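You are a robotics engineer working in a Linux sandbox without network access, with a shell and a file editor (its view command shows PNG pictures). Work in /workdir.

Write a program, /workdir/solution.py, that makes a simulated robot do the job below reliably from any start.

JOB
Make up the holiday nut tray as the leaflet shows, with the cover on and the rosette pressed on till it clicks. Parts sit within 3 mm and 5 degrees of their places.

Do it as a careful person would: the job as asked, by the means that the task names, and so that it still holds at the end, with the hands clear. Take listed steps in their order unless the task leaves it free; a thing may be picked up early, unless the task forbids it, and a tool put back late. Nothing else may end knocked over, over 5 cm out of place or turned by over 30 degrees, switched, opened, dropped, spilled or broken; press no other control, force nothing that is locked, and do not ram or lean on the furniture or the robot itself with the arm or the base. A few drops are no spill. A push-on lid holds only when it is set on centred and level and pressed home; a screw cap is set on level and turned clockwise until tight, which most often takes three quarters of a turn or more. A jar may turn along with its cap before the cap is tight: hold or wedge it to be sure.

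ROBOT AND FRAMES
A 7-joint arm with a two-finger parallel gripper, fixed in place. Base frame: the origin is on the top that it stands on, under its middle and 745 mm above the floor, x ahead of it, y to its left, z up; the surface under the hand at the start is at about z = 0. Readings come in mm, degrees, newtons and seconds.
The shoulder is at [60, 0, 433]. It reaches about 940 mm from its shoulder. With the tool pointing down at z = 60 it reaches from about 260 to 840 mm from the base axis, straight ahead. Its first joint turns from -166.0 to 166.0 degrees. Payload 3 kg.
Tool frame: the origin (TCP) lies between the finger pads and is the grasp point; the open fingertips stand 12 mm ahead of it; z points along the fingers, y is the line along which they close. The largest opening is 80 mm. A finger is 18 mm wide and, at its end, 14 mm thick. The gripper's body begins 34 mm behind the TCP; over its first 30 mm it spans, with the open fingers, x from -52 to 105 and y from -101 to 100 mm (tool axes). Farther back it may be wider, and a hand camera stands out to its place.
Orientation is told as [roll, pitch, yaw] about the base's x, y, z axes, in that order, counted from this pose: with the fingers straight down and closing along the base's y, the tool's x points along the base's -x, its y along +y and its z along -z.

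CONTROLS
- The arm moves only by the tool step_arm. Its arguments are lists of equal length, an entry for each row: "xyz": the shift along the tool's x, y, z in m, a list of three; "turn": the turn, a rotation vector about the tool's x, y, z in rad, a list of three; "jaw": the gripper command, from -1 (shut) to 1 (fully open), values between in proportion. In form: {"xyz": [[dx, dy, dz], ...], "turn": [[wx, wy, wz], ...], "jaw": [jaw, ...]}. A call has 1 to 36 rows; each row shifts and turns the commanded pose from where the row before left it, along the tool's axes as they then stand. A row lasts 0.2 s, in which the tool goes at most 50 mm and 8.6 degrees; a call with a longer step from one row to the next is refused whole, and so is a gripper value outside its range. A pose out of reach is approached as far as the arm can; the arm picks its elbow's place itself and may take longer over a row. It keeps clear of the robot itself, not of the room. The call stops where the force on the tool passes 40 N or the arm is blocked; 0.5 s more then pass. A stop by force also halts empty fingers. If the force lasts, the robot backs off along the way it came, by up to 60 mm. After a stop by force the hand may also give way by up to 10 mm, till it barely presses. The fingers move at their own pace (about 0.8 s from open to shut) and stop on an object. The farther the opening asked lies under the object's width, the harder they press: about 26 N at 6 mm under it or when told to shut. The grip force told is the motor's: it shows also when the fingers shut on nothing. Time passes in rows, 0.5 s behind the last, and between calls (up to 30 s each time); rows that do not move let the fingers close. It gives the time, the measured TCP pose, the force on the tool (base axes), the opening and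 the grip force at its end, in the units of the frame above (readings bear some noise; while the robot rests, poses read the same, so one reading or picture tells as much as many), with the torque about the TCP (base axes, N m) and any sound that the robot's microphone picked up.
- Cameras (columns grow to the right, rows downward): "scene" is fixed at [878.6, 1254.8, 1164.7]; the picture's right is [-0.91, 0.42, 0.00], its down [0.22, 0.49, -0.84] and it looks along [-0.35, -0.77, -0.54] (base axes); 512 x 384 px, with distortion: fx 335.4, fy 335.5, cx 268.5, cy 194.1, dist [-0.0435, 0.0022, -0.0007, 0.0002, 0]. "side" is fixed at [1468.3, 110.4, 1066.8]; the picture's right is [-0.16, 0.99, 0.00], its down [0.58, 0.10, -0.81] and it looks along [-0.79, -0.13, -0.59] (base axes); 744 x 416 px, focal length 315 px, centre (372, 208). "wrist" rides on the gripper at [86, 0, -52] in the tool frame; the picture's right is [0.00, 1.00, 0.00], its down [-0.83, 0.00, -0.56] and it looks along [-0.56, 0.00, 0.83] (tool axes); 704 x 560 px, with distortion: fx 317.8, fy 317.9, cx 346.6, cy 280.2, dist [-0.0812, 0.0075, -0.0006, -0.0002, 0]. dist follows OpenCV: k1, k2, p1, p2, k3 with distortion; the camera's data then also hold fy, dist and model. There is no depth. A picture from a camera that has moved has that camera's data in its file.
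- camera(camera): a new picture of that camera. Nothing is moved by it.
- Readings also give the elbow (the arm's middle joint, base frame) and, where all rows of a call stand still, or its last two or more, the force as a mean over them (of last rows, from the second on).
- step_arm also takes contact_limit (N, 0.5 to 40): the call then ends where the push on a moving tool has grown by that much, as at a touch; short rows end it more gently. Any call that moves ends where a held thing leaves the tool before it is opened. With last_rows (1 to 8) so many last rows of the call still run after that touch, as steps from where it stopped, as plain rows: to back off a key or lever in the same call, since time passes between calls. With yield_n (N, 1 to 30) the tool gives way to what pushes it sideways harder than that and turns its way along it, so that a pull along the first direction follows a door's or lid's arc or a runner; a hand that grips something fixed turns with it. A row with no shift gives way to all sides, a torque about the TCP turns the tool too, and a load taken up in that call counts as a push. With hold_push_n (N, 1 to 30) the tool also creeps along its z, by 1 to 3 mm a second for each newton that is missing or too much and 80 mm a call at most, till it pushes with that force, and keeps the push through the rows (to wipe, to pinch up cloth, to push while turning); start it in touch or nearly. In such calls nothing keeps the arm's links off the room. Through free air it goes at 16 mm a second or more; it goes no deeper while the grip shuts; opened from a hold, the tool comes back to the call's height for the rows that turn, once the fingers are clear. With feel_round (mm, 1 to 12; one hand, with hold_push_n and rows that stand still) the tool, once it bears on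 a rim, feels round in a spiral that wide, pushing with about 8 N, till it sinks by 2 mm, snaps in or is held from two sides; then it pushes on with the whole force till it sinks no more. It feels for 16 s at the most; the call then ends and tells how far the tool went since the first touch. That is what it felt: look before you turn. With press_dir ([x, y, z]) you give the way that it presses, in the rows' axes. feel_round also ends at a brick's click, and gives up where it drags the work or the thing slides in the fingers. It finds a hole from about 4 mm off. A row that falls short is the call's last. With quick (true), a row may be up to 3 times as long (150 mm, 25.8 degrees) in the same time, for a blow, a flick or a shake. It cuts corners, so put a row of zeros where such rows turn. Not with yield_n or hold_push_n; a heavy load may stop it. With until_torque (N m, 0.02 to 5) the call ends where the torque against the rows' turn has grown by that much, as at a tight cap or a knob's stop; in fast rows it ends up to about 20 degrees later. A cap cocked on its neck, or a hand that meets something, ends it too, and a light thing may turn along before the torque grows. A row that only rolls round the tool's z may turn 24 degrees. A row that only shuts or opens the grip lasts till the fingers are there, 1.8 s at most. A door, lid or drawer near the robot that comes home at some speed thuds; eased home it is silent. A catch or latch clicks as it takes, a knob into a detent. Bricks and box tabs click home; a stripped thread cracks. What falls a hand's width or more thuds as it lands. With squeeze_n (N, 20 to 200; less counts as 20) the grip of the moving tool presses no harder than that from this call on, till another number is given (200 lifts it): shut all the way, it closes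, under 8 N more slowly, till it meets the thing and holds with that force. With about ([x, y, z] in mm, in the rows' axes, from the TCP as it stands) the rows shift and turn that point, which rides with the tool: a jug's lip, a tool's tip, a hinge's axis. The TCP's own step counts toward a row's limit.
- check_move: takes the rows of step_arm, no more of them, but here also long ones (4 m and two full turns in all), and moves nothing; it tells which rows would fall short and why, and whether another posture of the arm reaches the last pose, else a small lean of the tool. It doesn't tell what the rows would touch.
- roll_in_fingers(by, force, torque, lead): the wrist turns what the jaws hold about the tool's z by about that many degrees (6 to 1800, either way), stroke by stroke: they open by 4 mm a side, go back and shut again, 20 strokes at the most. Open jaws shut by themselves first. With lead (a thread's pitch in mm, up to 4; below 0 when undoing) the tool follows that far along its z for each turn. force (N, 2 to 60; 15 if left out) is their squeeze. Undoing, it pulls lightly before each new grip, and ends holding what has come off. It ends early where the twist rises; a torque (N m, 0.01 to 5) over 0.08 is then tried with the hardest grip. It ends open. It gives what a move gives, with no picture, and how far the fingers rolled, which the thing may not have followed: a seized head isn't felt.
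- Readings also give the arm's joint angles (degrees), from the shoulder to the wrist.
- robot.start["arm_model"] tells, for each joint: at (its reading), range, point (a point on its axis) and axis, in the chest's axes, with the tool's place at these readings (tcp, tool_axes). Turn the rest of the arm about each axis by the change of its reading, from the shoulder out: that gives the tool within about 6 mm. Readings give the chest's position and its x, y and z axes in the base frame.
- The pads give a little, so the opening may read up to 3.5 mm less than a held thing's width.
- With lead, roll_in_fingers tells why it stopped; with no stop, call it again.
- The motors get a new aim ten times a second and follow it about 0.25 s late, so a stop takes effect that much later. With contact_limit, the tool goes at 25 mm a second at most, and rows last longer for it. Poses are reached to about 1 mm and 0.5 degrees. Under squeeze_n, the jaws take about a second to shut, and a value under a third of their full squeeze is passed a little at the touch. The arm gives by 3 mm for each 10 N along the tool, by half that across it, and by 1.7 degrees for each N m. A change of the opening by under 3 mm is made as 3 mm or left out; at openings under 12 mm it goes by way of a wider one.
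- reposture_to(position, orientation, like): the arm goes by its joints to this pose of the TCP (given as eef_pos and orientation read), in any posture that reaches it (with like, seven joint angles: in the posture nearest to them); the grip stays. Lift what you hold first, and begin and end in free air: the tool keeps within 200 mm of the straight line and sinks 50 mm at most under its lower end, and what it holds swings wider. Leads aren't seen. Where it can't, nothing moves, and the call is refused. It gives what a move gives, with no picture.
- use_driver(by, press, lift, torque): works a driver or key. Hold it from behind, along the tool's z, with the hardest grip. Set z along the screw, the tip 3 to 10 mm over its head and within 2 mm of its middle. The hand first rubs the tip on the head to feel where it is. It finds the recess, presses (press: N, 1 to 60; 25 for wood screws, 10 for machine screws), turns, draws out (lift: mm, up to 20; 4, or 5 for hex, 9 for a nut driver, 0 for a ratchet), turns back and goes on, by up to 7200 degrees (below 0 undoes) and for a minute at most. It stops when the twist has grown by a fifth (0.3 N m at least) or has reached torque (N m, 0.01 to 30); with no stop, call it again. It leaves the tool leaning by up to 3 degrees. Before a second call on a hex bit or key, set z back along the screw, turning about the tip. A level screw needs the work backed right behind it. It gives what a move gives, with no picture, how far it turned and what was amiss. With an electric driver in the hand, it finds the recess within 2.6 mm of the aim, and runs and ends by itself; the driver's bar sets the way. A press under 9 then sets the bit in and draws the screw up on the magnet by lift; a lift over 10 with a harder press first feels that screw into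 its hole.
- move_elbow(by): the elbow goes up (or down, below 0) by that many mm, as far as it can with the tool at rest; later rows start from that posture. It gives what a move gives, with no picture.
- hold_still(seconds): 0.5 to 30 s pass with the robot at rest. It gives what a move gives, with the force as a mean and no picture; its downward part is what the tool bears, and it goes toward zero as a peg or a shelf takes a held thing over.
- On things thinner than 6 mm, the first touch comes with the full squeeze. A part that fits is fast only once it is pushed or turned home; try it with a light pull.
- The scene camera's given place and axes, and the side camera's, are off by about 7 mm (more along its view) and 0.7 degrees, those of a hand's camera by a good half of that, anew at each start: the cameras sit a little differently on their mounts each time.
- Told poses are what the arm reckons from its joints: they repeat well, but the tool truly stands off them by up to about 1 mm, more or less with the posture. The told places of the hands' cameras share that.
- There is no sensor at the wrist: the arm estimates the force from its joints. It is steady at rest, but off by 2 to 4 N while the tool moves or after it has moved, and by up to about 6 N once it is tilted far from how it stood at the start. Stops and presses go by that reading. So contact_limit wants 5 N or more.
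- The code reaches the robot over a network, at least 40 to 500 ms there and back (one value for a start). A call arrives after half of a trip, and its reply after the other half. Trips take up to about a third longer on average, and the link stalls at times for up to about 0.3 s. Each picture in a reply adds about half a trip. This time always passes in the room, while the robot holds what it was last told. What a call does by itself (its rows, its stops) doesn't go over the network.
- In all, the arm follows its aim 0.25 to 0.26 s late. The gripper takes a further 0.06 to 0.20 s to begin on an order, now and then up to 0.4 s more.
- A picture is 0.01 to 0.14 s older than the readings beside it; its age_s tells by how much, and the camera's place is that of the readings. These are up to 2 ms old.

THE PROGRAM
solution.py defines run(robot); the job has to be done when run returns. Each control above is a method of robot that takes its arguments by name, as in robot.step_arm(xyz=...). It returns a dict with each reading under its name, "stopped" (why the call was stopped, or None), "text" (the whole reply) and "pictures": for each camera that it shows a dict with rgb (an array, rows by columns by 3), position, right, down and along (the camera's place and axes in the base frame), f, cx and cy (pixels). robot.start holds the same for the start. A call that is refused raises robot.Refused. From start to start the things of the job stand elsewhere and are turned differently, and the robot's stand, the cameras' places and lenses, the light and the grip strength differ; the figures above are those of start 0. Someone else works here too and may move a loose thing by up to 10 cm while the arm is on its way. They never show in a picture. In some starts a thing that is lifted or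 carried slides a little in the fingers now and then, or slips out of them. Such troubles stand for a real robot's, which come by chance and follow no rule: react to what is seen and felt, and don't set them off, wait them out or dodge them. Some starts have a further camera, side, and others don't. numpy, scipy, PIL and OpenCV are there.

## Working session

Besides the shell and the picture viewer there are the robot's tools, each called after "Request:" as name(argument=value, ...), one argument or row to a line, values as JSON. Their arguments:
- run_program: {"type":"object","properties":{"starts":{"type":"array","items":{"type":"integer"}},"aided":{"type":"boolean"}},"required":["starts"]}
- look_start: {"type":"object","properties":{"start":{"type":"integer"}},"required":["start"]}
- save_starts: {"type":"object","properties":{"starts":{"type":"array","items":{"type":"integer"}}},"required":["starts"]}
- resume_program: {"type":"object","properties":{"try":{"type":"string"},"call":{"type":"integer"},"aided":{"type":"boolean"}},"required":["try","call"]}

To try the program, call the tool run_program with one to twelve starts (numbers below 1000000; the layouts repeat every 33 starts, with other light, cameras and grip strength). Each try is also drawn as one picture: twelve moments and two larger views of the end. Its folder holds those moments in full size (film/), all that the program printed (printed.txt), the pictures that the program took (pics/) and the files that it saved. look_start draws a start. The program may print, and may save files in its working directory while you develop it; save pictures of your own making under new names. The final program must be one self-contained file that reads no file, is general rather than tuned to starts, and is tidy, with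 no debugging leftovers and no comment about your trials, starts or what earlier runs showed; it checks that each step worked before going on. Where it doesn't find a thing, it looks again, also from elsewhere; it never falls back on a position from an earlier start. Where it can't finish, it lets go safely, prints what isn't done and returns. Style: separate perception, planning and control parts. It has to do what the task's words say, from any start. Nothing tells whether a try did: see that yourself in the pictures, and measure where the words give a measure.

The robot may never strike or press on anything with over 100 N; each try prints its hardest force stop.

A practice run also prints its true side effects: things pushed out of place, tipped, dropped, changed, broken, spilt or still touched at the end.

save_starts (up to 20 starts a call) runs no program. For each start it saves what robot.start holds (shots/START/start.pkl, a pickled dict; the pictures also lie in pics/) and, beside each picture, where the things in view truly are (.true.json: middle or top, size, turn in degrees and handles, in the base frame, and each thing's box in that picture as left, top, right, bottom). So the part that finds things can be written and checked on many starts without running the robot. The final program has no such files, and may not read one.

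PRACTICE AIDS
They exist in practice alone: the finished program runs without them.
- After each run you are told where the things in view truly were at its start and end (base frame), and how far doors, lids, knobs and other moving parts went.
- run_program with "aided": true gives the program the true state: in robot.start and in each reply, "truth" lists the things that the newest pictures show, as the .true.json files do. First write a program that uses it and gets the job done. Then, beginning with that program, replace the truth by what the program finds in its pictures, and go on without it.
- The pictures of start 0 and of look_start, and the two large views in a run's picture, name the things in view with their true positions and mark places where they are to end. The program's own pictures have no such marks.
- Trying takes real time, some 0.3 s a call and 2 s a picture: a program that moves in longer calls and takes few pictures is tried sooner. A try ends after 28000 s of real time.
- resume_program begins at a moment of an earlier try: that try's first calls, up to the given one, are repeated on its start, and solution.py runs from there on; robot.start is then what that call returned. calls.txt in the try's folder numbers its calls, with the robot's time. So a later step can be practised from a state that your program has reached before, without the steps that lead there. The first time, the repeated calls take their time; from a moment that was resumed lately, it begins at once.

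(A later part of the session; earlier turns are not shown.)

```bash
cd /workdir && cat src/20_detect.py
```

```text
# =============================================================================
# Perception: how the parts look, and finding them
# =============================================================================

FRAME_TOP = 34.0                    # the top of the tray's wooden frame
FRAME = Edges(swept([corners(TRAY_OUTSIDE, TRAY_FLOOR), corners(TRAY_OUTSIDE, FRAME_TOP),
                     corners(TRAY_INSIDE, FRAME_TOP), corners(TRAY_INSIDE, TRAY_FLOOR)], 3, True))
KNOB = Edges(lathed([(KNOB_RADIUS, COVER_HEIGHT), (KNOB_RADIUS, KNOB_TOP)], 1.5, 24))
PIVOT = {"tray": 25.0, "divider": 11.0, "cup": 30.0, "cover": 50.0, "rosette": 12.0}
MARBLE_TINT = (-0.01, 0.0, 0.012)
GOOD_FIT = {"tray": 0.55, "divider": 0.5, "cup": 0.55, "cover": 0.55, "rosette": 0.55}


@functools.cache
def looks(kind, variety, seated=False):
    """A part's edges, each set with the colour that lies inside it.

    Down on the tray the foot of a part is hidden or lost in shadow, and is left out.
    """
    if kind == "tray":
        return [(FRAME, "brown")]
    if kind == "divider":
        half = (DIVIDER_LENGTH[variety] / 2, DIVIDER_THICKNESS / 2)
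        box = [corners(half, 0), corners(half, DIVIDER_HEIGHT)]
        lengthwise = [e for e in swept(box, 3) if abs(e[1][0, 0]) > 0.5]
        if seated:
            return [(Edges(e for e in lengthwise if e[0][0, 2] > 1), "gold")]
        return [(Edges(lengthwise), "gold"),
                *((Edges(e for e in swept(box, 0.8) if side * e[0][:, 0].mean() > 1), "gold")
                  for side in (1, -1))]
    if kind == "cup":
        wall = [e for e in lathed(CUP_PROFILE, 4) if not seated or e[0][:, 2].min() > 22.5]
        return [(Edges(wall), None if variety == "white" else variety),
                (Edges(mouth(CUP_MOUTH, CUP_HEIGHT * UP)), variety)]
    if kind == "cover":
        box = Edges(swept([corners(COVER_HALF, 0), corners(COVER_HALF, COVER_HEIGHT)], 3))
        rim = Edges(line_loop(corners(COVER_HALF, 2.6), 3))
        return [(KNOB, "gold"), (box, "glass")] + ([] if seated else [(rim, "rim")])
    return [(Edges(lathed(ROSETTE_PROFILE, 3, 64), 0.6), "red")]


def glancing_looks(variety):
    """A divider seen nearly edge on, when its side mirrors the tray and only its top looks gold."""
    half = np.array([DIVIDER_LENGTH[variety] / 2, 0, 0])
    top = [edge(middle - half, middle + half, UP, 0 * UP, 3, middle * [0, 1, 0])
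           for middle in np.array([(0, y * DIVIDER_THICKNESS / 2, DIVIDER_HEIGHT) for y in (1, -1)])]
    return [(Edges(top), "gold"), *looks("divider", variety)[1:]]


def full_tray_looks(tray, cups):
    """The frame and the cups' mouths, which show through the cover's glass without their colours."""
    middles = [moved(inverse(tray.pose) @ cup.pose, CUP_HEIGHT * UP) for cup in cups]
    outline = swept([corners(TRAY_OUTSIDE, TRAY_FLOOR), corners(TRAY_OUTSIDE, FRAME_TOP)], 3)
    mouths = [e for middle in middles for e in mouth(CUP_MOUTH, middle, 24)]
    return [(Edges(outline), None), (Edges(mouths), None)]


def fit_part(part, pose, sights, slack, lean=None, sink=None, shape=None):
    """Fits a part that may be off this pose by slack (mm), lean (degrees) and sink (mm)."""
    lean = {"tray": 0.05, "divider": 3, "cover": 1}.get(part.kind, 12) if lean is None else lean
    sink = (0.7 if part.kind == "tray" else 6) if sink is None else sink
    spread = [slack, slack, sink, lean, lean, 0.01 if part.is_round else slack / 1.5]
    reaches = [reach for reach in (14, 10, 7, 5, 3.5) if reach <= slack] + [2.5, 1.5, 0.5]
    return Fit(shape or looks(part.kind, part.variety), pose, sights, spread, reaches, PIVOT[part.kind])


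def showing(sights, point, border=0):
    """Those of the sights that have this point in their picture."""
    chosen = []
    for view, clear in sights:
        pixel, depth = view.project(point)
        if depth > 20 and np.all((pixel > -border) & (pixel < np.add(view.camera.size, border))):
            chosen.append((view, clear))
    return chosen


class Mosaic:
    """The pictures' maps of some colours, laid over each other on a level plane."""

    def __init__(self, sights, area, z, cell, colours):
        self.origin, self.cell = np.array(area[0], float), cell
        x, y = np.meshgrid(*(np.arange(low, high, cell, dtype=np.float32) for low, high in zip(*area)))
        points = np.dstack([x, y, np.full_like(x, z)])
        sums, weights = {name: np.zeros_like(x) for name in colours}, np.full_like(x, 0.02)
        for view, clear in sights:
            pixels, depth = view.project(points)
            steepness = (view.pose[2, 3] - z) / length(points - view.pose[:3, 3])
            weight = sample(clear, pixels) * (depth > 20) * ramp(steepness, 0.3, 0.9)
            weights += weight
            for name in colours:
                sums[name] += weight * view.colour(name, pixels)
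        self.colours = {name: total / weights for name, total in sums.items()}

    def peaks(self, name, pattern, size, yaws, least, count):
        """The level poses at which a pattern of the named colour shows best.

        The pattern gives, for points (x, y), zones with the weight that the colour has in each.
        """
        image = self.colours[name]
        steps = np.arange(-(size // self.cell), size // self.cell + 1) * self.cell
        grid = np.dstack([*np.meshgrid(steps, steps), np.zeros((len(steps),) * 2)])
        best, best_yaw = np.full(image.shape, -9, np.float32), np.zeros(image.shape)
        for yaw in yaws:
            local = moved(turn(z=-yaw), grid)
            kernel = sum(weight * zone / zone.sum() for zone, weight in pattern(local[..., 0], local[..., 1]))
            score = cv2.filter2D(image, -1, kernel.astype(np.float32), borderType=cv2.BORDER_CONSTANT)
            best_yaw[score > best] = yaw
            best = np.maximum(best, score)
        is_top = (best == ndimage.maximum_filter(best, int(25 / self.cell))) & (best > least)
        labels, found = ndimage.label(is_top, np.ones((3, 3)))      # a flat top counts once
        flats = [np.argwhere(labels == label + 1) for label in range(found)]
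        tops = sorted((tuple(flat[len(flat) // 2]) for flat in flats), key=lambda top: -best[top])[:count]
        return [shift(*(self.origin + self.cell * np.array(top[::-1]))) @ turn(z=best_yaw[top])
                for top in tops]


def between(values, low, high):
    return (values >= low) & (values < high)


def frame_pattern(x, y):
    out = np.maximum(abs(x) - TRAY_OUTSIDE[0], abs(y) - TRAY_OUTSIDE[1])
    sides = [between(out, -11, 2) & side for side in (x > 85, x < -85, y > 75, y < -75)]
    return [(side, 0.25) for side in sides] + [(between(out, -45, -22), -0.8), (between(out, 12, 28), -0.5)]


def strip_pattern(x, y):
    along = abs(x) < DIVIDER_LENGTH["short"] / 2 + 4
    return [(along & (abs(y) < 3), 1), (along & between(abs(y), 17, 22), -0.5)]


def cup_pattern(x, y):
    radius = np.hypot(x, y)
    return [(between(radius, 19.5, 24.5), 1), (radius < 16, -1)]


def spot_pattern(size):
    return lambda x, y: [(np.hypot(x, y) < 0.85 * size, 1),
                         (between(np.hypot(x, y), size + 7, size + 16), -1)]


def cover_fits(cover, spot, sights):
    """The cover round a knob seen at this spot, turned as its glass shows."""
    knob = Fit([(KNOB, "gold")], spot, sights, [8, 8, 6, 0.1, 0.1, 0.01], (8, 5, 3, 1.5, 0.5), KNOB_TOP)
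    if knob.quality < 0.5:
        return []
    outline = looks("cover", "")[1:]

    def support(yaw):
        found = [Matches(view, clear, edges, knob.pose @ turn(z=yaw), colour, 2.5)
                 for view, clear in sights for edges, colour in outline]
        return sum((m.strength * (np.abs(m.offset) < 2.5 * length(m.gradient))).sum() for m in found)

    yaw = max(range(0, 180, 3), key=support)
    return [fit_part(cover, knob.pose @ turn(z=yaw + quarter), sights, 4) for quarter in (0, 90)]


def divider_fit(spot, sights, loose=False):
    """The divider along a gold strip seen at this spot, long or short as its ends show.

    A loose one may lie higher or lower than the spot, and aslant.
    """
    spread = [0.01, 12, 12, 15, 8, 8] if loose else [0.01, 10, 1, 1, 1, 6]
    line = Fit(looks("divider", "short")[:1], spot, sights, spread,
               (14,) * loose + (10, 7, 5, 3.5, 2.5, 1.5), PIVOT["divider"]).pose
    steps = np.arange(-160.0, 161.0)
    points = moved(line, np.c_[steps, 0 * steps, 0 * steps + 17])
    gold, seen = np.zeros((2, len(steps)))
    for view, clear in sights:
        pixels, depth = view.project(points[None])
        weight = (sample(clear, pixels) * (depth > 20) / depth ** 2)[0]
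        gold += weight * view.colour("gold", pixels)[0]
        seen += weight
    gold /= np.maximum(seen, 1e-12)

    def contrast(choice):
        beyond = np.abs(steps - choice[1]) - DIVIDER_LENGTH[choice[0]] / 2
        return (gold[between(beyond, -20, 0)].mean() - gold[between(beyond, 0, 12)].mean())

    variety, offset = max(itertools.product(DIVIDER_LENGTH, range(-45, 46)), key=contrast)
    lean = sink = 5 if loose else 0.5
    return variety, fit_part(Part("divider", variety, line), line @ shift(offset), sights, 3, lean, sink)


def notched(pose, variety, sights):
    """A divider's pose, or that with its long edges swapped, as the pictures show its notches."""
    along, over_foot = NOTCH[variety]
    probes = np.array([[(side * along + step, 0, over_foot) for step in (-8, 0, 8)] for side in (1, -1)])

    def contrast(pose):
        total = 0.0
        for view, clear in sights:
            pixels, depth = view.project(moved(pose, probes))
            rgb = np.log(sample(view.smooth, pixels) + 20)
            seen = (sample(clear, pixels) * (depth > 20)).min(axis=1)
            total += seen @ length(rgb[:, [0, 2]] - rgb[:, [1]]).min(axis=1)
        return total

    poses = (pose, pose @ shift(z=DIVIDER_HEIGHT) @ turn(x=180))
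    return max((pose for pose in poses if tilt(pose) < 150), key=contrast)      # it does not land on its head


def loose_divider_fits(divider, sights, area):
    """Fits of a divider that may stand or lie anywhere, also across other things."""
    fits = []
    for z in (8, 26, 44):
        mosaic = Mosaic(sights, area, z, 3, ["gold"])
        spots = mosaic.peaks("gold", strip_pattern, 96, range(0, 180, 3), 0.2, 8)
        for spot, roll in itertools.product(spots, (0, 90)):
            near = showing(sights, spot[:3, 3], 60)
            start = spot @ shift(z=z) @ turn(x=roll) @ shift(z=-DIVIDER_HEIGHT / 2)
            variety, fit = divider_fit(start, near, loose=True)
            if variety == divider.variety and fit.shown > 1:
                fit.pose = notched(fit.pose, variety, near)
                fits.append(fit)
    return fits


def candidates(kind, varieties, sights, area, floor=BOARD_TOP):
    """Fits of parts of this kind that stand on a floor of about this height, the surest first."""
    if kind == "divider":
        mosaic = Mosaic(sights, area, floor + 12, 3, ["gold"])
        tries = [("", spot) for spot in mosaic.peaks("gold", strip_pattern, 96, range(0, 180, 3), 0.2, 8)]
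    elif kind == "cup":
        mosaic, floor = Mosaic(sights, area, floor + 33, 2, varieties), floor - 3
        tries = [(variety, spot) for variety in varieties
                 for spot in mosaic.peaks(variety, cup_pattern, 26, [0], 0.2, 12)]
    elif kind == "rosette":
        mosaic, floor = Mosaic(sights, area, floor + 9, 2, ["red"]), floor - 3
        tries = [("", spot) for spot in mosaic.peaks("red", spot_pattern(ROSETTE_RADIUS), 38, [0], 0.25, 5)]
    else:
        mosaic = Mosaic(sights, area, floor + 54, 2, ["gold"])
        tries = [("", spot) for spot in mosaic.peaks("gold", spot_pattern(KNOB_RADIUS), 26, [0], 0.3, 4)]
    found = []
    for variety, spot in tries:
        pose = spot @ shift(z=floor)
        part = Part(kind, variety, pose)
        near = showing(sights, part.middle, 60 if kind == "divider" else 0)
        if kind == "cover":
            found += [("", fit) for fit in cover_fits(part, pose, near)]
        elif kind == "divider":
            found.append(divider_fit(pose, near))
        else:
            found.append((variety, fit_part(part, pose, near, 7)))
    return sorted((pair for pair in found if pair[0] in varieties), key=lambda pair: -pair[1].quality)


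def fallen_fits(part, sights, area, is_free):
    """Fits of a round part that may lie any way up, and on top of others."""
    colour = {"white": "cream", "": "red"}.get(part.variety, part.variety)
    heights = part.height / 2 + np.array([5, 25, 45])
    middles = [spot[:3, 3] + z * UP for z in heights for spot
               in Mosaic(sights, area, z, 3, [colour]).peaks(colour, spot_pattern(22), 39, [0], 0.2, 4)]
    turns = [turn(z=yaw) @ turn(y=lean) for lean, count in ((0, 1), (38, 6), (84, 10), (140, 6), (180, 1))
             for yaw in np.arange(count) * 360 / count]
    fits = []
    for middle in filter(is_free, middles):
        near = sorted(showing(sights, middle), key=lambda sight: length(sight[0].pose[:3, 3] - middle))
        rough = [Fit(looks(part.kind, part.variety), shift(*middle) @ lie @ shift(z=-part.height / 2),
                     near[:3], [9, 9, 9, 14, 14, 0.01], (10, 6, 3.5), part.height / 2) for lie in turns]
        rough.sort(key=lambda fit: -fit.quality)
        fits += [fit_part(part, fit.pose, near[:4], 4) for fit in rough[:3]]
    return fits


def find_tray(sights, area):
    """The tray's pose, or None. Each picture is fitted alone: the camera's seat may be off."""
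    tray, best, best_support = Part("tray", "", np.eye(4)), None, 0.45
    mosaic = Mosaic(sights, area, 26, 4, ["brown"])
    for spot in mosaic.peaks("brown", frame_pattern, 180, range(0, 180, 4), 0.15, 3):
        for pose in (spot, spot @ turn(z=90)):
            fits = [fit_part(tray, pose, [sight], 14, sink=0.3 if sight[0].camera.calibrated else 8)
                    for sight in showing(sights, pose[:3, 3], 80)]
            supports = [fit.shown * fit.quality ** 2 for fit in fits]
            if sum(supports) > best_support:
                best, best_support = fits[np.argmax(supports)].pose, sum(supports)
    return None if best is None else levelled(best)


def facing_leaflet(pose, leaflet):
    """The tray's pose or its half turn, so that its far row is the one toward the leaflet."""
    away = pose[:3, 3] - SHOULDER if leaflet is None else leaflet[0][:3, 1]
    return pose if pose[:2, 1] @ away[:2] > 0 else pose @ turn(z=180)


def calibrate(camera, close, wide, tray):
    """Finds the camera's true seat from pictures of the tray taken from several sides.

    Fails, and changes nothing, where the close pictures do not agree on the tray's place.
    """
    views, before = close + wide, camera.correction
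    masks = [view.clear() for view in views]
    spread = np.r_[[6] * 3, [0.8] * 3, 20, 20, 0.01, 0.01, 0.01, 5,
                   np.tile([0.4, 0.4, 0.4, 0.06, 0.06, 0.06], len(views))]
    for reach in (12, 8, 5, 3, 2, 1, 0.5):
        found = [Matches(view, mask, FRAME, tray.pose, "brown", reach)
                 for view, mask in zip(views, masks)]
        rows = []
        for i, (view, matches) in enumerate(zip(views, found)):
            row = np.zeros((len(matches.points), len(spread)))
            row[:, :6] = row[:, 12 + 6 * i:18 + 6 * i] = -matches.slopes(view.pose)
            row[:, 6:12] = matches.slopes(tray.pose)
            rows.append(row)
        prior = np.zeros(len(spread))
        prior[:6] = motion_of(inverse(camera.correction))
        step, _ = robust_step(np.vstack(rows), np.concatenate([m.offset for m in found]),
                              np.concatenate([m.strength for m in found]), prior, spread)
        camera.correction = camera.correction @ motion(step[:6])
        tray.pose = tray.pose @ motion(step[6:12])
    camera.calibrated = sum(m.hits().sum() > 0.5 * max(50, len(m.points)) for m in found[:len(close)]) >= 3
    if not camera.calibrated:
        camera.correction = before
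    return camera.calibrated


def balance_white(camera, views, tray):
    """Takes the camera's tint from the empty tray's marble."""
    marble = moved(tray.pose, np.vstack([rectangle((x, x), TRAY_FLOOR, 4) for x in (20, 35, 50)]))
    samples = []
    for view in views:
        pixels = view.project(marble[None])[0]
        rgb = sample(view.smooth, pixels)[sample(view.clear(), pixels) > 0]
        samples.append(rgb[rgb.max(axis=1) < 245])
    logs = np.log(np.vstack(samples) + 6)
    if len(logs) > 100:
        camera.cast = np.median(logs - logs[:, [1]], axis=0) - MARBLE_TINT


def raised_points(sights):
    """Points well above the table that two pictures agree on."""
    sift, marks, points = cv2.SIFT_create(1500), [], [np.zeros((0, 3))]
    for view, clear in sights:
        keys, codes = sift.detectAndCompute(cv2.cvtColor(view.rgb, cv2.COLOR_RGB2GRAY), clear)
        if len(keys) > 10:
            slopes = (np.array([key.pt for key in keys]) - view.camera.centre) / view.camera.focal
            rays = unit(np.c_[slopes, np.ones(len(keys))]) @ view.pose[:3, :3].T
            marks.append((view.pose[:3, 3], rays, codes))
    for (eye, rays, codes), (other_eye, other_rays, other_codes) in itertools.combinations(marks, 2):
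        pairs = [(best.queryIdx, best.trainIdx) for best, second
                 in cv2.BFMatcher().knnMatch(codes, other_codes, 2) if best.distance < 0.8 * second.distance]
        if pairs:
            a, b = rays[np.array(pairs)[:, 0]], other_rays[np.array(pairs)[:, 1]]
            cross, base = np.cross(a, b), other_eye - eye
            square = (cross ** 2).sum(axis=1) + 1e-9
            reach = (np.cross(base, b) * cross).sum(axis=1) / square
            good = (np.abs(unit(cross) @ base) < 3) & (square > 0.01) & between(reach, 80, 1000)
            points.append((eye + reach[:, None] * a)[good])
    points = np.vstack(points)
    return points[between(points[:, 2], 45, 300)]


def find_leaflet(sights):
    """The leaning sheet's pose (x along its foot, y up its face) and width, or None."""
    points = raised_points(sights)
    if len(points) < 12:
        return None
    best, pose = np.zeros((0, 3)), None
    for yaw in np.arange(0, 360, 0.5):
        lean = turn(z=yaw) @ turn(x=90 - LEAFLET_LEAN)
        local = moved(inverse(lean), points)
        level = local[(np.abs(local[:, 2] - local[:, [2]]) < 4).sum(axis=1).argmax(), 2]
        on_sheet = local[np.abs(local[:, 2] - level) < 4]
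        if len(on_sheet) > len(best):
            best, pose = on_sheet, lean
    if len(best) < 12:
        return None
    low, high = np.sort(best[:, 0])[[1, -2]]
    level = np.median(best[:, 2])
    foot = -level * np.tan(np.radians(LEAFLET_LEAN))
    width = max(LEAFLET_SIZE[0], 2 * LEAFLET_SIZE[0] - (high - low))
    return pose @ shift((low + high) / 2, foot, level), width
```

```bash
cd /workdir && ls runs | tail -30; cat dev/rl.py; cat dev/resume.py; cat dev/hooks.py
```

```text
035_start106
035_start113
035_start118
035_start123
035_start124
036_start118
037_start118
038_start113
038_start118
038_start134
038_start139
038_start146
038_start157
039_start146
040_start165
040_start166
040_start168
040_start169
040_start193
040_start196
041_start203
041_start206
041_start210
041_start215
041_start224
041_start230
042_start210
042_start215
042_start224
042_start230
from env import *
class Run:
    def __init__(s,name):
        s.dir=sorted(glob.glob(f'/workdir/runs/*{name}'))[-1]; s.log=pickle.load(open(s.dir+'/log.pkl','rb')); s.cam=None
        s.v={v['n']:v for v in s.log['views']}
    def file(s,n): return sorted(glob.glob(s.dir+'/pics/*_wrist.png'),key=lambda f:int(f.split('/')[-1].split('_')[0]))[1:][list(s.v).index(n)]
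    def at(s,n):
        r=s.v[n]; pic=dict(r['pic'],rgb=cv2.imread(s.file(n))[...,::-1].copy())
        if s.cam is None:
            s.cam=Camera(pic,r['pose']); s.cam.seat,s.cam.cast,s.cam.correction,s.cam.calibrated=s.log['seat'],s.log['cast'],s.log['correction'],True
        sc=Scene(); sc.leaflet=r['leaflet']; sc.held=None
        for k,v,pose,placed,held in r['parts']:
            p=Part(k,v,pose.copy()); p.placed=placed; sc.parts.append(p)
            if k=='tray': sc.tray=p
            if held: sc.held=p
        r0=next((r for r in s.v.values() if sum(p[0]=='divider' for p in r['parts'])==4),None); sc.racks=[levelled(p[2],BOARD_TOP) for p in r0['parts'] if p[0]=='divider'] if r0 else []
        return View(s.cam,pic,r['gap']),sc,Eyes(s.cam,sc)
    def truth(s,n): return truth_parts(s.v[n]['truth'] or [])
    def calls(s,a,b):
        for n,name,kw,r in s.log['calls']:
            if a<=n<=b: print(n,r['time'],kw.get('xyz'),{k:v for k,v in kw.items() if k not in('xyz','turn','jaw')},r['eef_pos'],r['orientation'],'F',r['contact_force'],'T',r['ft_torque'],'gap',r['finger_gap'],(r['stopped'] or '')[:60],r.get('heard') or '')
def nearest(sc,kind,point): return min((p for p in sc.parts if p.kind==kind),key=lambda p:length(p.middle-point))
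"""python3 dev/resume.py RUN N [dropped]: dev solution that goes on from picture #N of that run"""
import sys,pickle,base64,glob,os
d=sorted(glob.glob(f'/workdir/runs/*{sys.argv[1]}'))[-1]; n=int(sys.argv[2]); L=pickle.load(open(d+'/log.pkl','rb'))
v=[v for v in L['views'] if v['n']==n][0]; first=[w for w in L['views'] if len(w['parts'])>10][0]
S=dict(v={k:v.get(k) for k in('parts','leaflet','spots','hold','came_by','fitted','opening','gap','pose')},cam=[L[k] for k in('seat','cast','correction')],first=first['parts'],n=n,extra=' '.join(sys.argv[3:]))
code='''
import base64 as _b64
_RS=_pk.loads(_b64.b64decode(%r))
def _resume(s):
    v=_RS['v']; _S['n']=_RS['n']; s.camera.seat,s.camera.cast,s.camera.correction=_RS['cam']; s.camera.calibrated=True; sc=s.scene; sc.leaflet=v['leaflet']
    s.arm.opening=v['opening'] if v['opening'] is not None else v['gap']
    for k,va,pose,placed,held in v['parts']:
        p=Part(k,va,pose); p.placed=placed; sc.parts.append(p)
        if k=='tray': sc.tray=p
        if held: s.held=s.taken=p; s.hold=inverse(v['pose'])@pose; s.arm.opening=0; s.came_by=v['came_by'] or [pose]
    sc.free_spots=v['spots'] if v['spots'] is not None else [f[2][:3,3] for f,p in zip(_RS['first'],sc.parts) if p.kind=='cup' and length(f[2][:3,3]-p.pose[:3,3])>50]
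    for i,st in enumerate(s.steps):
        for p in sc.all(st.kind,st.variety):
            if length(p.pose[:3,3]-s.seat(st)[:3,3])<4: p.placed=True; s.fitted[i]=p
    todo=[i for i in range(15) if i not in s.fitted]; env=dict(globals(),s=s,sc=sc,todo=todo); exec(_RS['extra'],env)
    for i in env['todo']:
        if s.steps[i].kind=='cover' and s.held is None: [s.carry_out(k,s.fitted.pop(k)) for k in s.shifted_cups()]
        s.carry_out(i)
Job.do_all=_resume
'''%base64.b64encode(pickle.dumps(S))
os.system('/workdir/mk'); open('/workdir/solution.py','a').write(code); print(os.path.basename(d),n)
# ---- dev hooks ----
import pickle as _pk, time as _time
_LOG=dict(views=[],events=[],calls=[]); _COL={'hazelnut':'red','chickpea':'blue','pistachio':'green','raisin':'white','turkish':'purple'}
_S=dict(job=None,truth=None,n=0)
def _t(): return _S['job'].arm.state['time']
def _ev(*a): _LOG['events'].append('%6.1f #%d '%(_t(),_S['n'])+' '.join(str(x) for x in a))
def _r(v,n=1): return np.round(np.asarray(v,float),n).tolist()
def _err(part,pose=None):
    pose=part.pose if pose is None else pose; mid=moved(pose,[0,0,part.height/2]); best=None
    for t in _S['truth'] or []:
        n=t['name'].split()
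        if n[-1]==part.kind and (part.kind not in('cup','divider') or _COL.get(n[0],n[0])==part.variety):
            d=mid-np.array(t['centre'])
            if best is None or length(d)<length(best[0]): best=d,t
    if best is None: return ''
    return 'err%s tilt %.1f/%s'%(_r(best[0]),tilt(pose),best[1]['tilt'])+('' if part.is_round else ' dyaw %.1f'%((heading(pose[:3,0])-best[1]['yaw']+90)%180-90))
class _Robot:
    def __init__(s,r): s.r=r; s.start=r.start; s.Refused=r.Refused
    def __getattr__(s,name):
        def call(**kw):
            _S['n']+=1
            try: rep=getattr(s.r,name)(**kw)
            except s.Refused as e: _ev('REFUSED',name,str(e)[:200]); raise
            if name=='camera': _S['truth']=rep.get('truth'); _S['pic']=_S['n']
            elif name=='check_move':
                if 'fall short' in rep['text']: _ev('check',len(kw['xyz']),rep['text'][:230].replace('\n',' '))
            else:
                _LOG['calls'].append((_S['n'],name,{k:(len(v) if k in('xyz','turn','jaw') else v) for k,v in kw.items()},{k:v for k,v in rep.items() if k not in('truth','pictures','text')}))
                if rep.get('stopped') or rep.get('heard'): _ev('stop',str(rep.get('stopped')).replace('the force on the tool changed by as much as was asked','contact').split(';')[0][:90],'heard',rep.get('heard'),rep['eef_pos'],'F',rep['contact_force'],'gap',rep['finger_gap'])
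            return rep
        return call
def _wrap(cls,name,after):
    f=getattr(cls,name)
    def g(self,*a,**k):
        r=f(self,*a,**k); after(self,r,*a,**k); return r
    setattr(cls,name,g)
def _pic(self,r):
    j=_S['job']
    _LOG['views'].append(dict(n=_S['n'],pic={k:v for k,v in r.items() if k!='rgb'},gap=self.gap,pose=self.pose,truth=_S['truth'],
        parts=[(p.kind,p.variety,p.pose.copy(),p.placed,p is j.held) for p in j.scene.parts],leaflet=j.scene.leaflet,spots=list(j.scene.free_spots),hold=j.hold,came_by=j.came_by,fitted={k:j.scene.parts.index(p) for k,p in j.fitted.items()},opening=self.opening))
_wrap(Arm,'picture',_pic)
_wrap(Eyes,'fit',lambda s,f,p,*a,**k:_ev('  fit',p,'q%.2f'%f.quality,_r(f.scores,2),'shown%.2f'%f.shown,'moved',_r(motion_of(inverse(p.pose)@f.pose)),_err(p,f.pose)) if f.quality<0.45 or p is not None and not (p.is_round and _S.get('nb')) else None)
_cn=Eyes.check_neighbours
def _cn2(s,*a): _S['nb']=1; _cn(s,*a); _S['nb']=0
Eyes.check_neighbours=_cn2
_wrap(Eyes,'in_hand',lambda s,f,p,v:_ev('  hand',p,'q%.2f'%f.quality,_r(f.scores,2),'slid',_r(motion_of(inverse(p.pose)@f.pose)),'doubt',_r(f.doubt),_err(p,f.pose),'gap',v.opening))
_wrap(Eyes,'recognise',lambda s,r,p,v,a:_ev('  recognise',p,r,len(v),_r(p.middle),_err(p)))
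_wrap(Arm,'press',lambda s,r,*a,**k:_ev("PRESS",s.state['text'][s.state['text'].find('finger_force'):].replace('\n',' ')[-330:]))
_wrap(Eyes,'take_stock',lambda s,r,v:_ev('stock',not s.scene.missing(),_r(r,0),len(v),len(s.scene.parts),'mount',_r(s.camera.mount[:3,3]),'leaflet',s.scene.leaflet and _r(list(s.scene.leaflet[0][:3,3])+[s.scene.leaflet[1]],0)))
_wrap(Job,'plan',lambda s,p,*a:_ev('ASIDE tilt%.0f->%.0f'%(tilt(p.part.pose),tilt(p.release@inverse(p.grip))) if p.aside else 'plan',p.part,'cost%.0f'%p.cost,_r(polar(p.tool),0),'->',_r(polar(p.release),0),p.opening))
_wrap(Job,'travel',lambda s,r,g:None if r else _ev('NOWAY',_r(polar(s.arm.aim),0),'->',_r(polar(g),0),_r(s.arm.posture,0)))
_fi=Fit.__init__
def _fi2(s,*a,**k): _fi(s,*a,**k); _S['fit']=s
Fit.__init__=_fi2
_wrap(Job,'nudge',lambda s,r,*a:_ev('NUDGE',r))
_wrap(Arm,'take_posture',lambda s,r,p:_ev('POSTURE',r,_r(p,0),_r(s.posture,0)))
_wrap(Eyes,'seat_error',lambda s,r,p,seat,v:_ev('SITS',p,'%.1f'%r,'q%.2f'%_S['fit'].quality,_r(_S['fit'].scores,2),'shown%.2f'%_S['fit'].shown,_r(motion_of(inverse(seat if p.is_round else nearest_alike(seat,p.pose))@_S['fit'].pose)),_err(p,_S['fit'].pose)))
_print=print
def print(*a): _ev('PRINT',*a); _print('%.0fs'%_t(),*a)
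_init=Job.__init__
def _init2(s,r): _init(s,r); _S['job']=s
Job.__init__=_init2
def _judge(T):
    tr=[t for t in T if t['name']=='marble tray']
    if not tr: return 'JUDGE no tray'
    tr=tr[0]; P=shift(*tr['centre'][:2])@turn(z=tr['yaw']); out=[]; worst=0
    for st in leaflet_steps():
        want=moved(P@st.seat,[0,0,Part(st.kind,st.variety,P).height/2]) if st.kind!='cover' else moved(P,[0,0,48])
        c=[t for t in T if t['name'].split()[-1]==st.kind and (st.kind not in('cup','divider') or _COL.get(t['name'].split()[0],t['name'].split()[0])==st.variety)]
        d=min([length(want-t['centre']) for t in c],default=99); worst=max(worst,d)
        if d>2.2: out.append('%s %.1f'%(name(st),d))
    return 'JUDGE %s worst %.1f %s'%('OK' if worst<3 else 'BAD',worst,', '.join(out))
def _final(robot):
    T=robot.camera(camera='wrist').get('truth') if 'truth' in robot.start else None
    r=_judge(T) if T else ''; _ev(r); return r
_run=run
def run(robot):
    t0=_time.process_time()
    try: _run(_Robot(robot))
    except Exception:
        import traceback; _print(traceback.format_exc()[-900:])
    _print(_final(robot))
    j=_S['job']; _LOG['cast']=j.camera.cast; _LOG['seat']=j.camera.seat; _LOG['correction']=j.camera.correction
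    _pk.dump(_LOG,open('log.pkl','wb')); open('events.txt','w').write('\n'.join(_LOG['events'])+'\n')
    _print('calls',_S['n'],'pics',len(_LOG['views']),'cpu %.0f'%(_time.process_time()-t0))
#RESUME
```

```bash
cd /workdir && tail -30 runs/041_start215/printed.txt; tail -60 runs/041_start215/calls.txt | cut -c1-200; ls runs/041_start215 runs/042_start215
```

```text
Setback: no way was found to take the rosette.
Setback: no way was found to take the rosette.
Setback: no way was found to take the rosette.
Setback: no way was found to take the rosette.
Setback: no way was found to take the rosette.
Setback: no way was found to take the rosette.
Setback: no way was found to take the rosette.
Setback: no way was found to take the rosette.
Setback: no way was found to take the rosette.
Setback: no way was found to take the rosette.
Setback: no way was found to take the rosette.
Setback: no way was found to take the rosette.
Setback: no way was found to take the rosette.
Setback: no way was found to take the rosette.
Stopping: the rosette could not be put in its place.
Not done: rosette.
536 825.2 s step_arm
537 827.3 s reposture_to
538 830.0 s reposture_to
539 830.8 s step_arm
540 833.1 s check_move
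541 833.2 s check_move
542 833.2 s check_move
543 833.3 s check_move
544 833.4 s check_move
545 833.5 s check_move
546 833.9 s check_move
547 839.7 s step_arm
548 839.8 s camera
549 840.0 s check_move
550 844.2 s step_arm
551 844.2 s camera
552 844.4 s check_move
553 848.0 s step_arm
554 848.0 s camera
555 849.0 s step_arm
556 851.4 s check_move
557 851.5 s check_move
558 853.2 s step_arm
559 853.3 s camera
560 855.6 s check_move
561 855.7 s check_move
562 855.8 s check_move
563 855.9 s check_move
564 857.2 s step_arm
565 859.3 s reposture_to
566 862.1 s reposture_to
567 862.8 s step_arm
568 864.9 s check_move
569 865.0 s check_move
570 865.1 s check_move
571 865.1 s check_move
572 865.4 s check_move
573 871.4 s step_arm
574 871.5 s camera
575 871.7 s check_move
576 875.9 s step_arm
577 876.0 s camera
578 876.1 s check_move
579 880.0 s step_arm
580 880.1 s camera
581 881.0 s step_arm
582 883.4 s check_move
583 883.4 s check_move
584 885.2 s step_arm
585 885.3 s camera
586 887.7 s check_move
587 887.8 s check_move
588 887.8 s check_move
589 887.9 s check_move
590 889.3 s step_arm
591 891.5 s reposture_to
592 894.3 s reposture_to
593 895.0 s step_arm
594 895.8 s step_arm
595 896.6 s step_arm
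runs/041_start215:
calls.txt
film
film.png
pics
printed.txt
solution.py

runs/042_start215:
calls.txt
events.txt
film
film.png
log.pkl
pics
printed.txt
solution.py
```

```bash
cd /workdir && grep -n "rosette" runs/042_start215/events.txt | head -5; awk '$1>560' runs/042_start215/events.txt | grep -v " fit " | cut -c1-230 | sed -n 1,80p
```

```text
145: 701.3 #432 ASIDE tilt28->16 rosette cost174 [187.0, 2.0, 21.0, 174.0, 8.0, 0.0] -> [625.0, 48.0, 21.0, -48.0, -16.0, 0.0] 66
146: 711.3 #435   fit rosette q0.93 [0.93] shown1.00 moved [-1.3, -0.1, 0.2, -0.9, 0.9, 0.0] err[0.2, 0.0, -2.0] tilt 28.4/29
147: 711.3 #436 ASIDE tilt28->17 rosette cost177 [186.0, 2.0, 21.0, 174.0, 8.0, 0.0] -> [625.0, 48.0, 21.0, -48.0, -16.0, 0.0] 66
149: 727.7 #443 PRINT Setback: the rosette slipped out of the fingers.
150: 741.8 #453   recognise rosette True 3 [277.7, 35.3, 12.2] err[1.7, -0.7, 1.2] tilt 4.4/180
 561.5 #346 plan red cup cost22 [625.0, 48.0, 37.0, 72.0, -0.0, -0.0] -> [369.0, -5.0, 51.0, 70.0, -0.0, -0.0] 72
 574.8 #351 PRINT Setback: the red cup could not be brought over its place.
 576.4 #352 PRINT Setback: the red cup could not be brought over its place.
 593.9 #362 plan red cup cost23 [627.0, 48.0, 37.0, -38.0, 0.0, 0.0] -> [369.0, -5.0, 51.0, -10.0, -0.0, 0.0] 72
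 598.1 #366 plan red cup cost23 [628.0, 48.0, 37.0, -38.0, -0.0, -0.0] -> [369.0, -5.0, 51.0, -10.0, -0.0, 0.0] 72
 616.9 #374   hand red cup q0.89 [0.91, 0.87] slid [-0.2, 0.5, 0.2, 0.2, 0.0, -0.0] doubt [0.3, 0.2, 0.2, 0.6, 0.2, 0.0] err[0.7, -0.3, -0.1] tilt 0.2/0 gap 45.2
 621.2 #377 stop stopped in row 7: contact heard None [429.4, -35.0, 51.0] F [-1.8, -2.3, 0.6] gap 45.2
 627.5 #382 SITS red cup 0.7 q0.92 [0.89, 0.95] shown1.00 [1.2, 0.4, 0.4, 0.5, -0.9, -0.0] err[1.2, 0.3, 0.1] tilt 1.1/0
 637.4 #388 SITS red cup 0.5 q0.97 [0.97, 0.97] shown2.00 [0.1, -0.2, 0.6, 0.3, 0.3, 0.0] err[1.0, -0.3, 0.0] tilt 0.4/0
 637.4 #388 SITS blue cup 0.2 q0.92 [0.97, 0.88] shown1.89 [-0.1, 0.6, 0.7, 0.8, 0.2, 0.0] err[0.5, 0.5, 0.1] tilt 0.8/0
 637.4 #388 SITS green cup 0.5 q0.93 [0.97, 0.9] shown1.89 [0.9, 0.5, 0.7, 0.6, -0.8, -0.0] err[0.9, 0.0, 0.2] tilt 1.1/0
 637.4 #388 SITS white cup 0.7 q0.97 [0.97, 0.98] shown2.00 [0.5, 0.4, 0.4, 0.2, 0.3, 0.0] err[0.7, -0.3, -0.1] tilt 0.3/0
 637.4 #388 SITS purple cup 1.6 q0.71 [0.91, 0.5] shown1.81 [-1.6, 1.0, 0.6, 0.3, 0.6, 0.0] err[0.1, -0.2, 0.1] tilt 0.7/0
 637.4 #388 SITS white cup 1.2 q0.97 [0.97, 0.98] shown1.79 [-0.0, 1.1, 0.6, -0.0, -0.7, -0.0] err[1.0, 0.1, 0.1] tilt 0.7/0
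 637.4 #388 SITS green cup 0.8 q0.94 [0.97, 0.91] shown2.00 [0.7, -0.6, 0.4, -0.4, 0.2, 0.0] err[1.1, -0.0, -0.2] tilt 0.5/0
 637.4 #388 SITS blue cup 0.9 q0.96 [0.97, 0.94] shown1.90 [-0.7, 0.4, 0.6, -0.6, 0.3, 0.0] err[0.2, -0.2, 0.0] tilt 0.7/0
 637.4 #388 SITS red cup 0.6 q0.97 [0.97, 0.98] shown1.89 [1.1, -0.4, 0.6, -0.4, -0.9, 0.0] err[0.4, 0.4, 0.1] tilt 1.0/0
 637.4 #389 plan cover cost13 [278.0, -54.0, 68.0, 9.0, 10.0, -0.0] -> [383.0, 8.0, 74.0, 27.0, 10.0, -0.0] 46
 643.4 #393 plan cover cost11 [278.0, -54.0, 69.0, 9.0, 10.0, -0.0] -> [383.0, 8.0, 74.0, 27.0, 10.0, -0.0] 46
 652.9 #400 stop stopped in row 8: the held thing left the tool heard None [337.2, -101.9, 121.1] F [-1.8, -2.1, -0.2] gap 0.0
 654.9 #400 PRINT Setback: the cover slipped out of the fingers.
 669.5 #410   recognise cover True 3 [313.6, -139.9, 56.5] err[0.6, 0.1, -0.5] tilt 6.0/6 dyaw -0.0
 669.5 #411 plan cover cost11 [289.0, -29.0, 83.0, 15.0, 7.0, 5.0] -> [383.0, 8.0, 74.0, 27.0, 10.0, -0.0] 46
 677.0 #415 plan cover cost11 [289.0, -29.0, 84.0, 15.0, 7.0, 5.0] -> [383.0, 8.0, 74.0, 27.0, 10.0, -0.0] 46
 690.0 #423   hand cover q0.70 [0.77, 0.88, 0.45] slid [0.1, -0.3, 0.2, -0.1, 0.0, -0.2] doubt [0.2, 0.1, 0.1, 0.1, 0.1, 0.0] err[1.3, 0.0, 0.3] tilt 0.1/0 dyaw -0.3 gap 17.5
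 694.5 #426 stop stopped in row 7: contact heard None [440.0, 51.9, 74.2] F [-1.0, -0.6, 0.2] gap 17.5
 701.3 #431 SITS cover 0.7 q0.94 [0.95, 0.94] shown0.95 [0.1, -0.1, -1.3, 0.2, -0.2, 0.0] err[1.3, 0.0, -2.2] tilt 0.3/0 dyaw 0.3
 701.3 #432 ASIDE tilt28->16 rosette cost174 [187.0, 2.0, 21.0, 174.0, 8.0, 0.0] -> [625.0, 48.0, 21.0, -48.0, -16.0, 0.0] 66
 711.3 #436 ASIDE tilt28->17 rosette cost177 [186.0, 2.0, 21.0, 174.0, 8.0, 0.0] -> [625.0, 48.0, 21.0, -48.0, -16.0, 0.0] 66
 725.2 #443 stop stopped in row 5: the held thing left the tool heard thud [313.5, 44.8, 113.9] F [-0.7, -1.2, 0.6] gap 0.0
 727.7 #443 PRINT Setback: the rosette slipped out of the fingers.
 741.8 #453   recognise rosette True 3 [277.7, 35.3, 12.2] err[1.7, -0.7, 1.2] tilt 4.4/180
 741.8 #454 plan rosette cost46 [220.0, 9.0, 15.0, 21.0, -4.0, -1.0] -> [383.0, 8.0, 88.0, 17.0, -0.0, -0.0] 66
 747.0 #458 plan rosette cost53 [219.0, 9.0, 15.0, 31.0, -10.0, 0.0] -> [383.0, 8.0, 89.0, 27.0, -10.0, -0.0] 66
 762.7 #466   hand rosette q0.63 [0.63] slid [-0.1, -0.1, 0.4, -0.4, -0.0, 0.0] doubt [0.7, 0.7, 0.4, 1.6, 0.2, 0.0] err[0.1, -0.9, -0.1] tilt 0.7/179 gap 40.3
 764.3 #468 stop stopped in row 6: contact heard None [438.8, 51.3, 96.4] F [0.5, -0.5, 0.2] gap 40.3
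 784.8 #470 PRESS finger_force: 23.6 joint angles: [-100.3, -47.2, 126.4, 147.9, 107.4, 37.5, -101.8] elbow: [173.1, 249.0, 612.0] joints allow a turn about the tool's z of: [230.0, -120.0] chest position: [-0.1, 0.1, 433.1] chest
 784.8 #470 PRINT Setback: the rosette caught on the way into its place.
 786.9 #474   hand rosette q0.67 [0.67] slid [0.2, -0.5, -0.3, -0.0, 0.0, 0.0] doubt [0.8, 0.7, 0.5, 1.8, 0.2, 0.0] err[1.2, -0.7, -1.6] tilt 0.1/172 gap 39.9
 788.5 #476 stop stopped in row 7: contact heard None [438.8, 51.3, 95.2] F [-0.2, -0.8, 1.1] gap 39.9
 809.4 #478 PRESS finger_force: 23.3 joint angles: [-99.3, -49.3, 124.5, 148.3, 107.6, 40.0, -100.9] elbow: [170.8, 255.1, 604.1] joints allow a turn about the tool's z of: [230.0, -120.0] chest position: [-0.1, 0.1, 433.1] chest 
 809.4 #478 PRINT Setback: the rosette caught on the way into its place.
 830.5 #489 POSTURE True [-76.0, 0.0, 124.0, 125.0, 67.0, 0.0, 13.0] [-71.0, 0.0, 118.0, 125.0, 68.0, -0.0, 12.0]
 834.6 #490 POSTURE True [48.0, 20.0, 0.0, 75.0, 0.0, 85.0, 80.0] [47.0, 20.0, 2.0, 75.0, -0.0, 85.0, 80.0]
 834.6 #491 plan rosette cost1 [624.0, 48.0, 15.0, -78.0, 0.0, 0.0] -> [383.0, 8.0, 88.0, -63.0, -0.0, -0.0] 66
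 838.8 #495 plan rosette cost1 [622.0, 48.0, 14.0, -78.0, -0.0, -0.0] -> [383.0, 8.0, 88.0, -63.0, -0.0, -0.0] 66
 856.6 #503   hand rosette q0.93 [0.93] slid [0.3, 0.2, 0.8, 0.0, -1.2, -0.0] doubt [0.8, 0.6, 0.6, 1.4, 1.7, 0.0] err[0.1, -0.8, 0.7] tilt 1.5/179 gap 40.3
 859.9 #507 stop stopped in row 5: contact heard None [439.4, 50.1, 95.6] F [-0.5, 0.1, 0.2] gap 40.3
 880.4 #509 PRESS finger_force: 22.5 joint angles: [6.8, 25.0, 2.2, 154.2, 12.9, 1.0, 61.6] elbow: [265.7, 28.2, 684.8] joints allow a turn about the tool's z of: [100.0, -330.0] chest position: [-0.1, 0.1, 433.1] chest axes: [[1.
 880.4 #509 PRINT Setback: the rosette caught on the way into its place.
 882.6 #513   hand rosette q0.94 [0.94] slid [0.0, 0.1, 1.1, -0.0, -0.0, 0.0] doubt [0.7, 0.6, 0.6, 1.5, 0.2, 0.0] err[0.7, 0.1, 0.1] tilt 0.1/179 gap 40.3
 884.1 #515 stop stopped in row 5: contact heard None [439.1, 49.6, 94.3] F [-1.0, -1.6, -0.1] gap 40.3
 904.6 #517 PRESS finger_force: 22.6 joint angles: [7.9, 25.0, 2.3, 154.8, 14.5, 0.7, 61.5] elbow: [266.1, 32.1, 685.0] joints allow a turn about the tool's z of: [100.0, -340.0] chest position: [-0.1, 0.1, 433.1] chest axes: [[1.
 904.6 #517 PRINT Setback: the rosette caught on the way into its place.
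 922.2 #527 plan rosette cost0 [626.0, 48.0, 18.0, -48.0, 0.0, 0.0] -> [383.0, 7.0, 88.0, -53.0, -0.0, 0.0] 66
 924.4 #531 plan rosette cost0 [627.0, 48.0, 14.0, -49.0, -0.0, -0.0] -> [383.0, 7.0, 88.0, -53.0, -0.0, 0.0] 66
 942.1 #539   hand rosette q0.73 [0.73] slid [0.2, -0.2, -0.0, -0.0, 0.0, -0.0] doubt [0.7, 0.6, 0.5, 1.5, 0.2, 0.0] err[0.4, -0.6, -0.3] tilt 0.1/180 gap 39.9
 944.4 #542 stop stopped in row 6: contact heard None [438.7, 49.9, 95.1] F [-0.8, -0.8, 0.7] gap 39.9
 963.4 #543 PRESS finger_force: 22.6 joint angles: [8.7, 24.9, 0.3, 155.5, 6.7, -0.6, 48.5] elbow: [265.0, 31.9, 684.7] joints allow a turn about the tool's z of: [120.0, -320.0] the tool went since the first touch: [-6.1, -1.2, -
 963.4 #543 PRINT Setback: the rosette caught on the way into its place.
 965.7 #547   hand rosette q0.68 [0.68] slid [0.1, 0.0, 1.3, -0.2, -0.0, 0.0] doubt [0.7, 0.6, 0.5, 1.5, 0.2, 0.0] err[0.3, -1.0, 0.2] tilt 0.0/180 gap 39.9
 968.2 #550 stop stopped in row 6: contact heard None [438.7, 50.4, 93.4] F [-0.2, -1.1, 1.5] gap 39.9
 988.7 #552 PRESS finger_force: 22.9 joint angles: [8.2, 25.4, 0.1, 154.3, 7.2, 0.1, 46.9] elbow: [268.1, 29.9, 682.9] joints allow a turn about the tool's z of: [120.0, -320.0] chest position: [-0.1, 0.1, 433.1] chest axes: [[1.0
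 988.7 #552 PRINT Setback: the rosette caught on the way into its place.
1006.5 #562 plan rosette cost0 [625.0, 48.0, 19.0, -48.0, 0.0, 0.0] -> [383.0, 7.0, 88.0, -53.0, 0.0, 0.0] 66
1009.2 #566 plan rosette cost0 [622.0, 49.0, 14.0, -48.0, -0.0, -0.0] -> [383.0, 7.0, 88.0, -53.0, 0.0, 0.0] 66
1026.8 #574   hand rosette q0.74 [0.74] slid [0.1, 0.1, 0.0, -0.1, 0.0, 0.0] doubt [0.7, 0.6, 0.5, 1.5, 0.2, 0.0] err[0.6, -0.1, -0.6] tilt 0.1/180 gap 39.9
1028.4 #576 stop stopped in row 6: contact heard None [439.8, 49.8, 94.8] F [-1.3, -0.9, 0.8] gap 39.9
1048.9 #578 PRESS finger_force: 23.1 joint angles: [8.8, 25.2, -0.2, 154.2, 8.2, 0.5, 46.3] elbow: [266.9, 32.0, 684.0] joints allow a turn about the tool's z of: [120.0, -320.0] chest position: [-0.1, 0.1, 433.1] chest axes: [[1.
1048.9 #578 PRINT Setback: the rosette caught on the way into its place.
1051.0 #582   hand rosette q0.80 [0.8] slid [-0.2, 0.2, 2.9, 0.3, -0.7, 0.0] doubt [0.8, 0.7, 0.5, 1.7, 2.3, 0.0] err[1.1, -0.0, 1.2] tilt 0.6/178 gap 39.9
1053.5 #585 stop stopped in row 5: contact heard None [438.9, 49.7, 93.7] F [-1.7, -2.1, 0.9] gap 39.9
1073.9 #587 PRESS finger_force: 23.2 joint angles: [7.7, 25.3, 0.8, 153.9, 9.3, 1.2, 45.0] elbow: [268.1, 29.0, 682.9] joints allow a turn about the tool's z of: [120.0, -310.0] chest position: [-0.1, 0.1, 433.1] chest axes: [[1.0
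1073.9 #587 PRINT Setback: the rosette caught on the way into its place.
1092.1 #597 plan rosette cost0 [625.0, 48.0, 20.0, -48.0, 0.0, 0.0] -> [383.0, 7.0, 88.0, -53.0, 0.0, 0.0] 66
1094.4 #601 plan rosette cost0 [623.0, 49.0, 19.0, -49.0, 3.0, -0.0] -> [383.0, 7.0, 88.0, -53.0, 0.0, 0.0] 66
1111.0 #609   hand rosette q0.75 [0.75] slid [-0.0, 0.0, -3.2, -0.1, 0.0, -0.0] doubt [0.7, 0.6, 0.7, 1.6, 0.2, 0.0] err[-1.5, 1.5, 2.1] tilt 0.4/177 gap 39.9
1113.3 #612 stop stopped in row 4: contact heard None [439.5, 49.4, 99.6] F [-0.6, -0.9, 0.8] gap 39.9
1133.7 #614 PRESS finger_force: 22.9 joint angles: [10.6, 24.7, -1.0, 153.9, 9.9, 1.3, 45.4] elbow: [264.0, 35.9, 686.1] joints allow a turn about the tool's z of: [120.0, -320.0] chest position: [-0.1, 0.1, 433.1] chest axes: [[1
1133.7 #614 PRINT Setback: the rosette caught on the way into its place.
```

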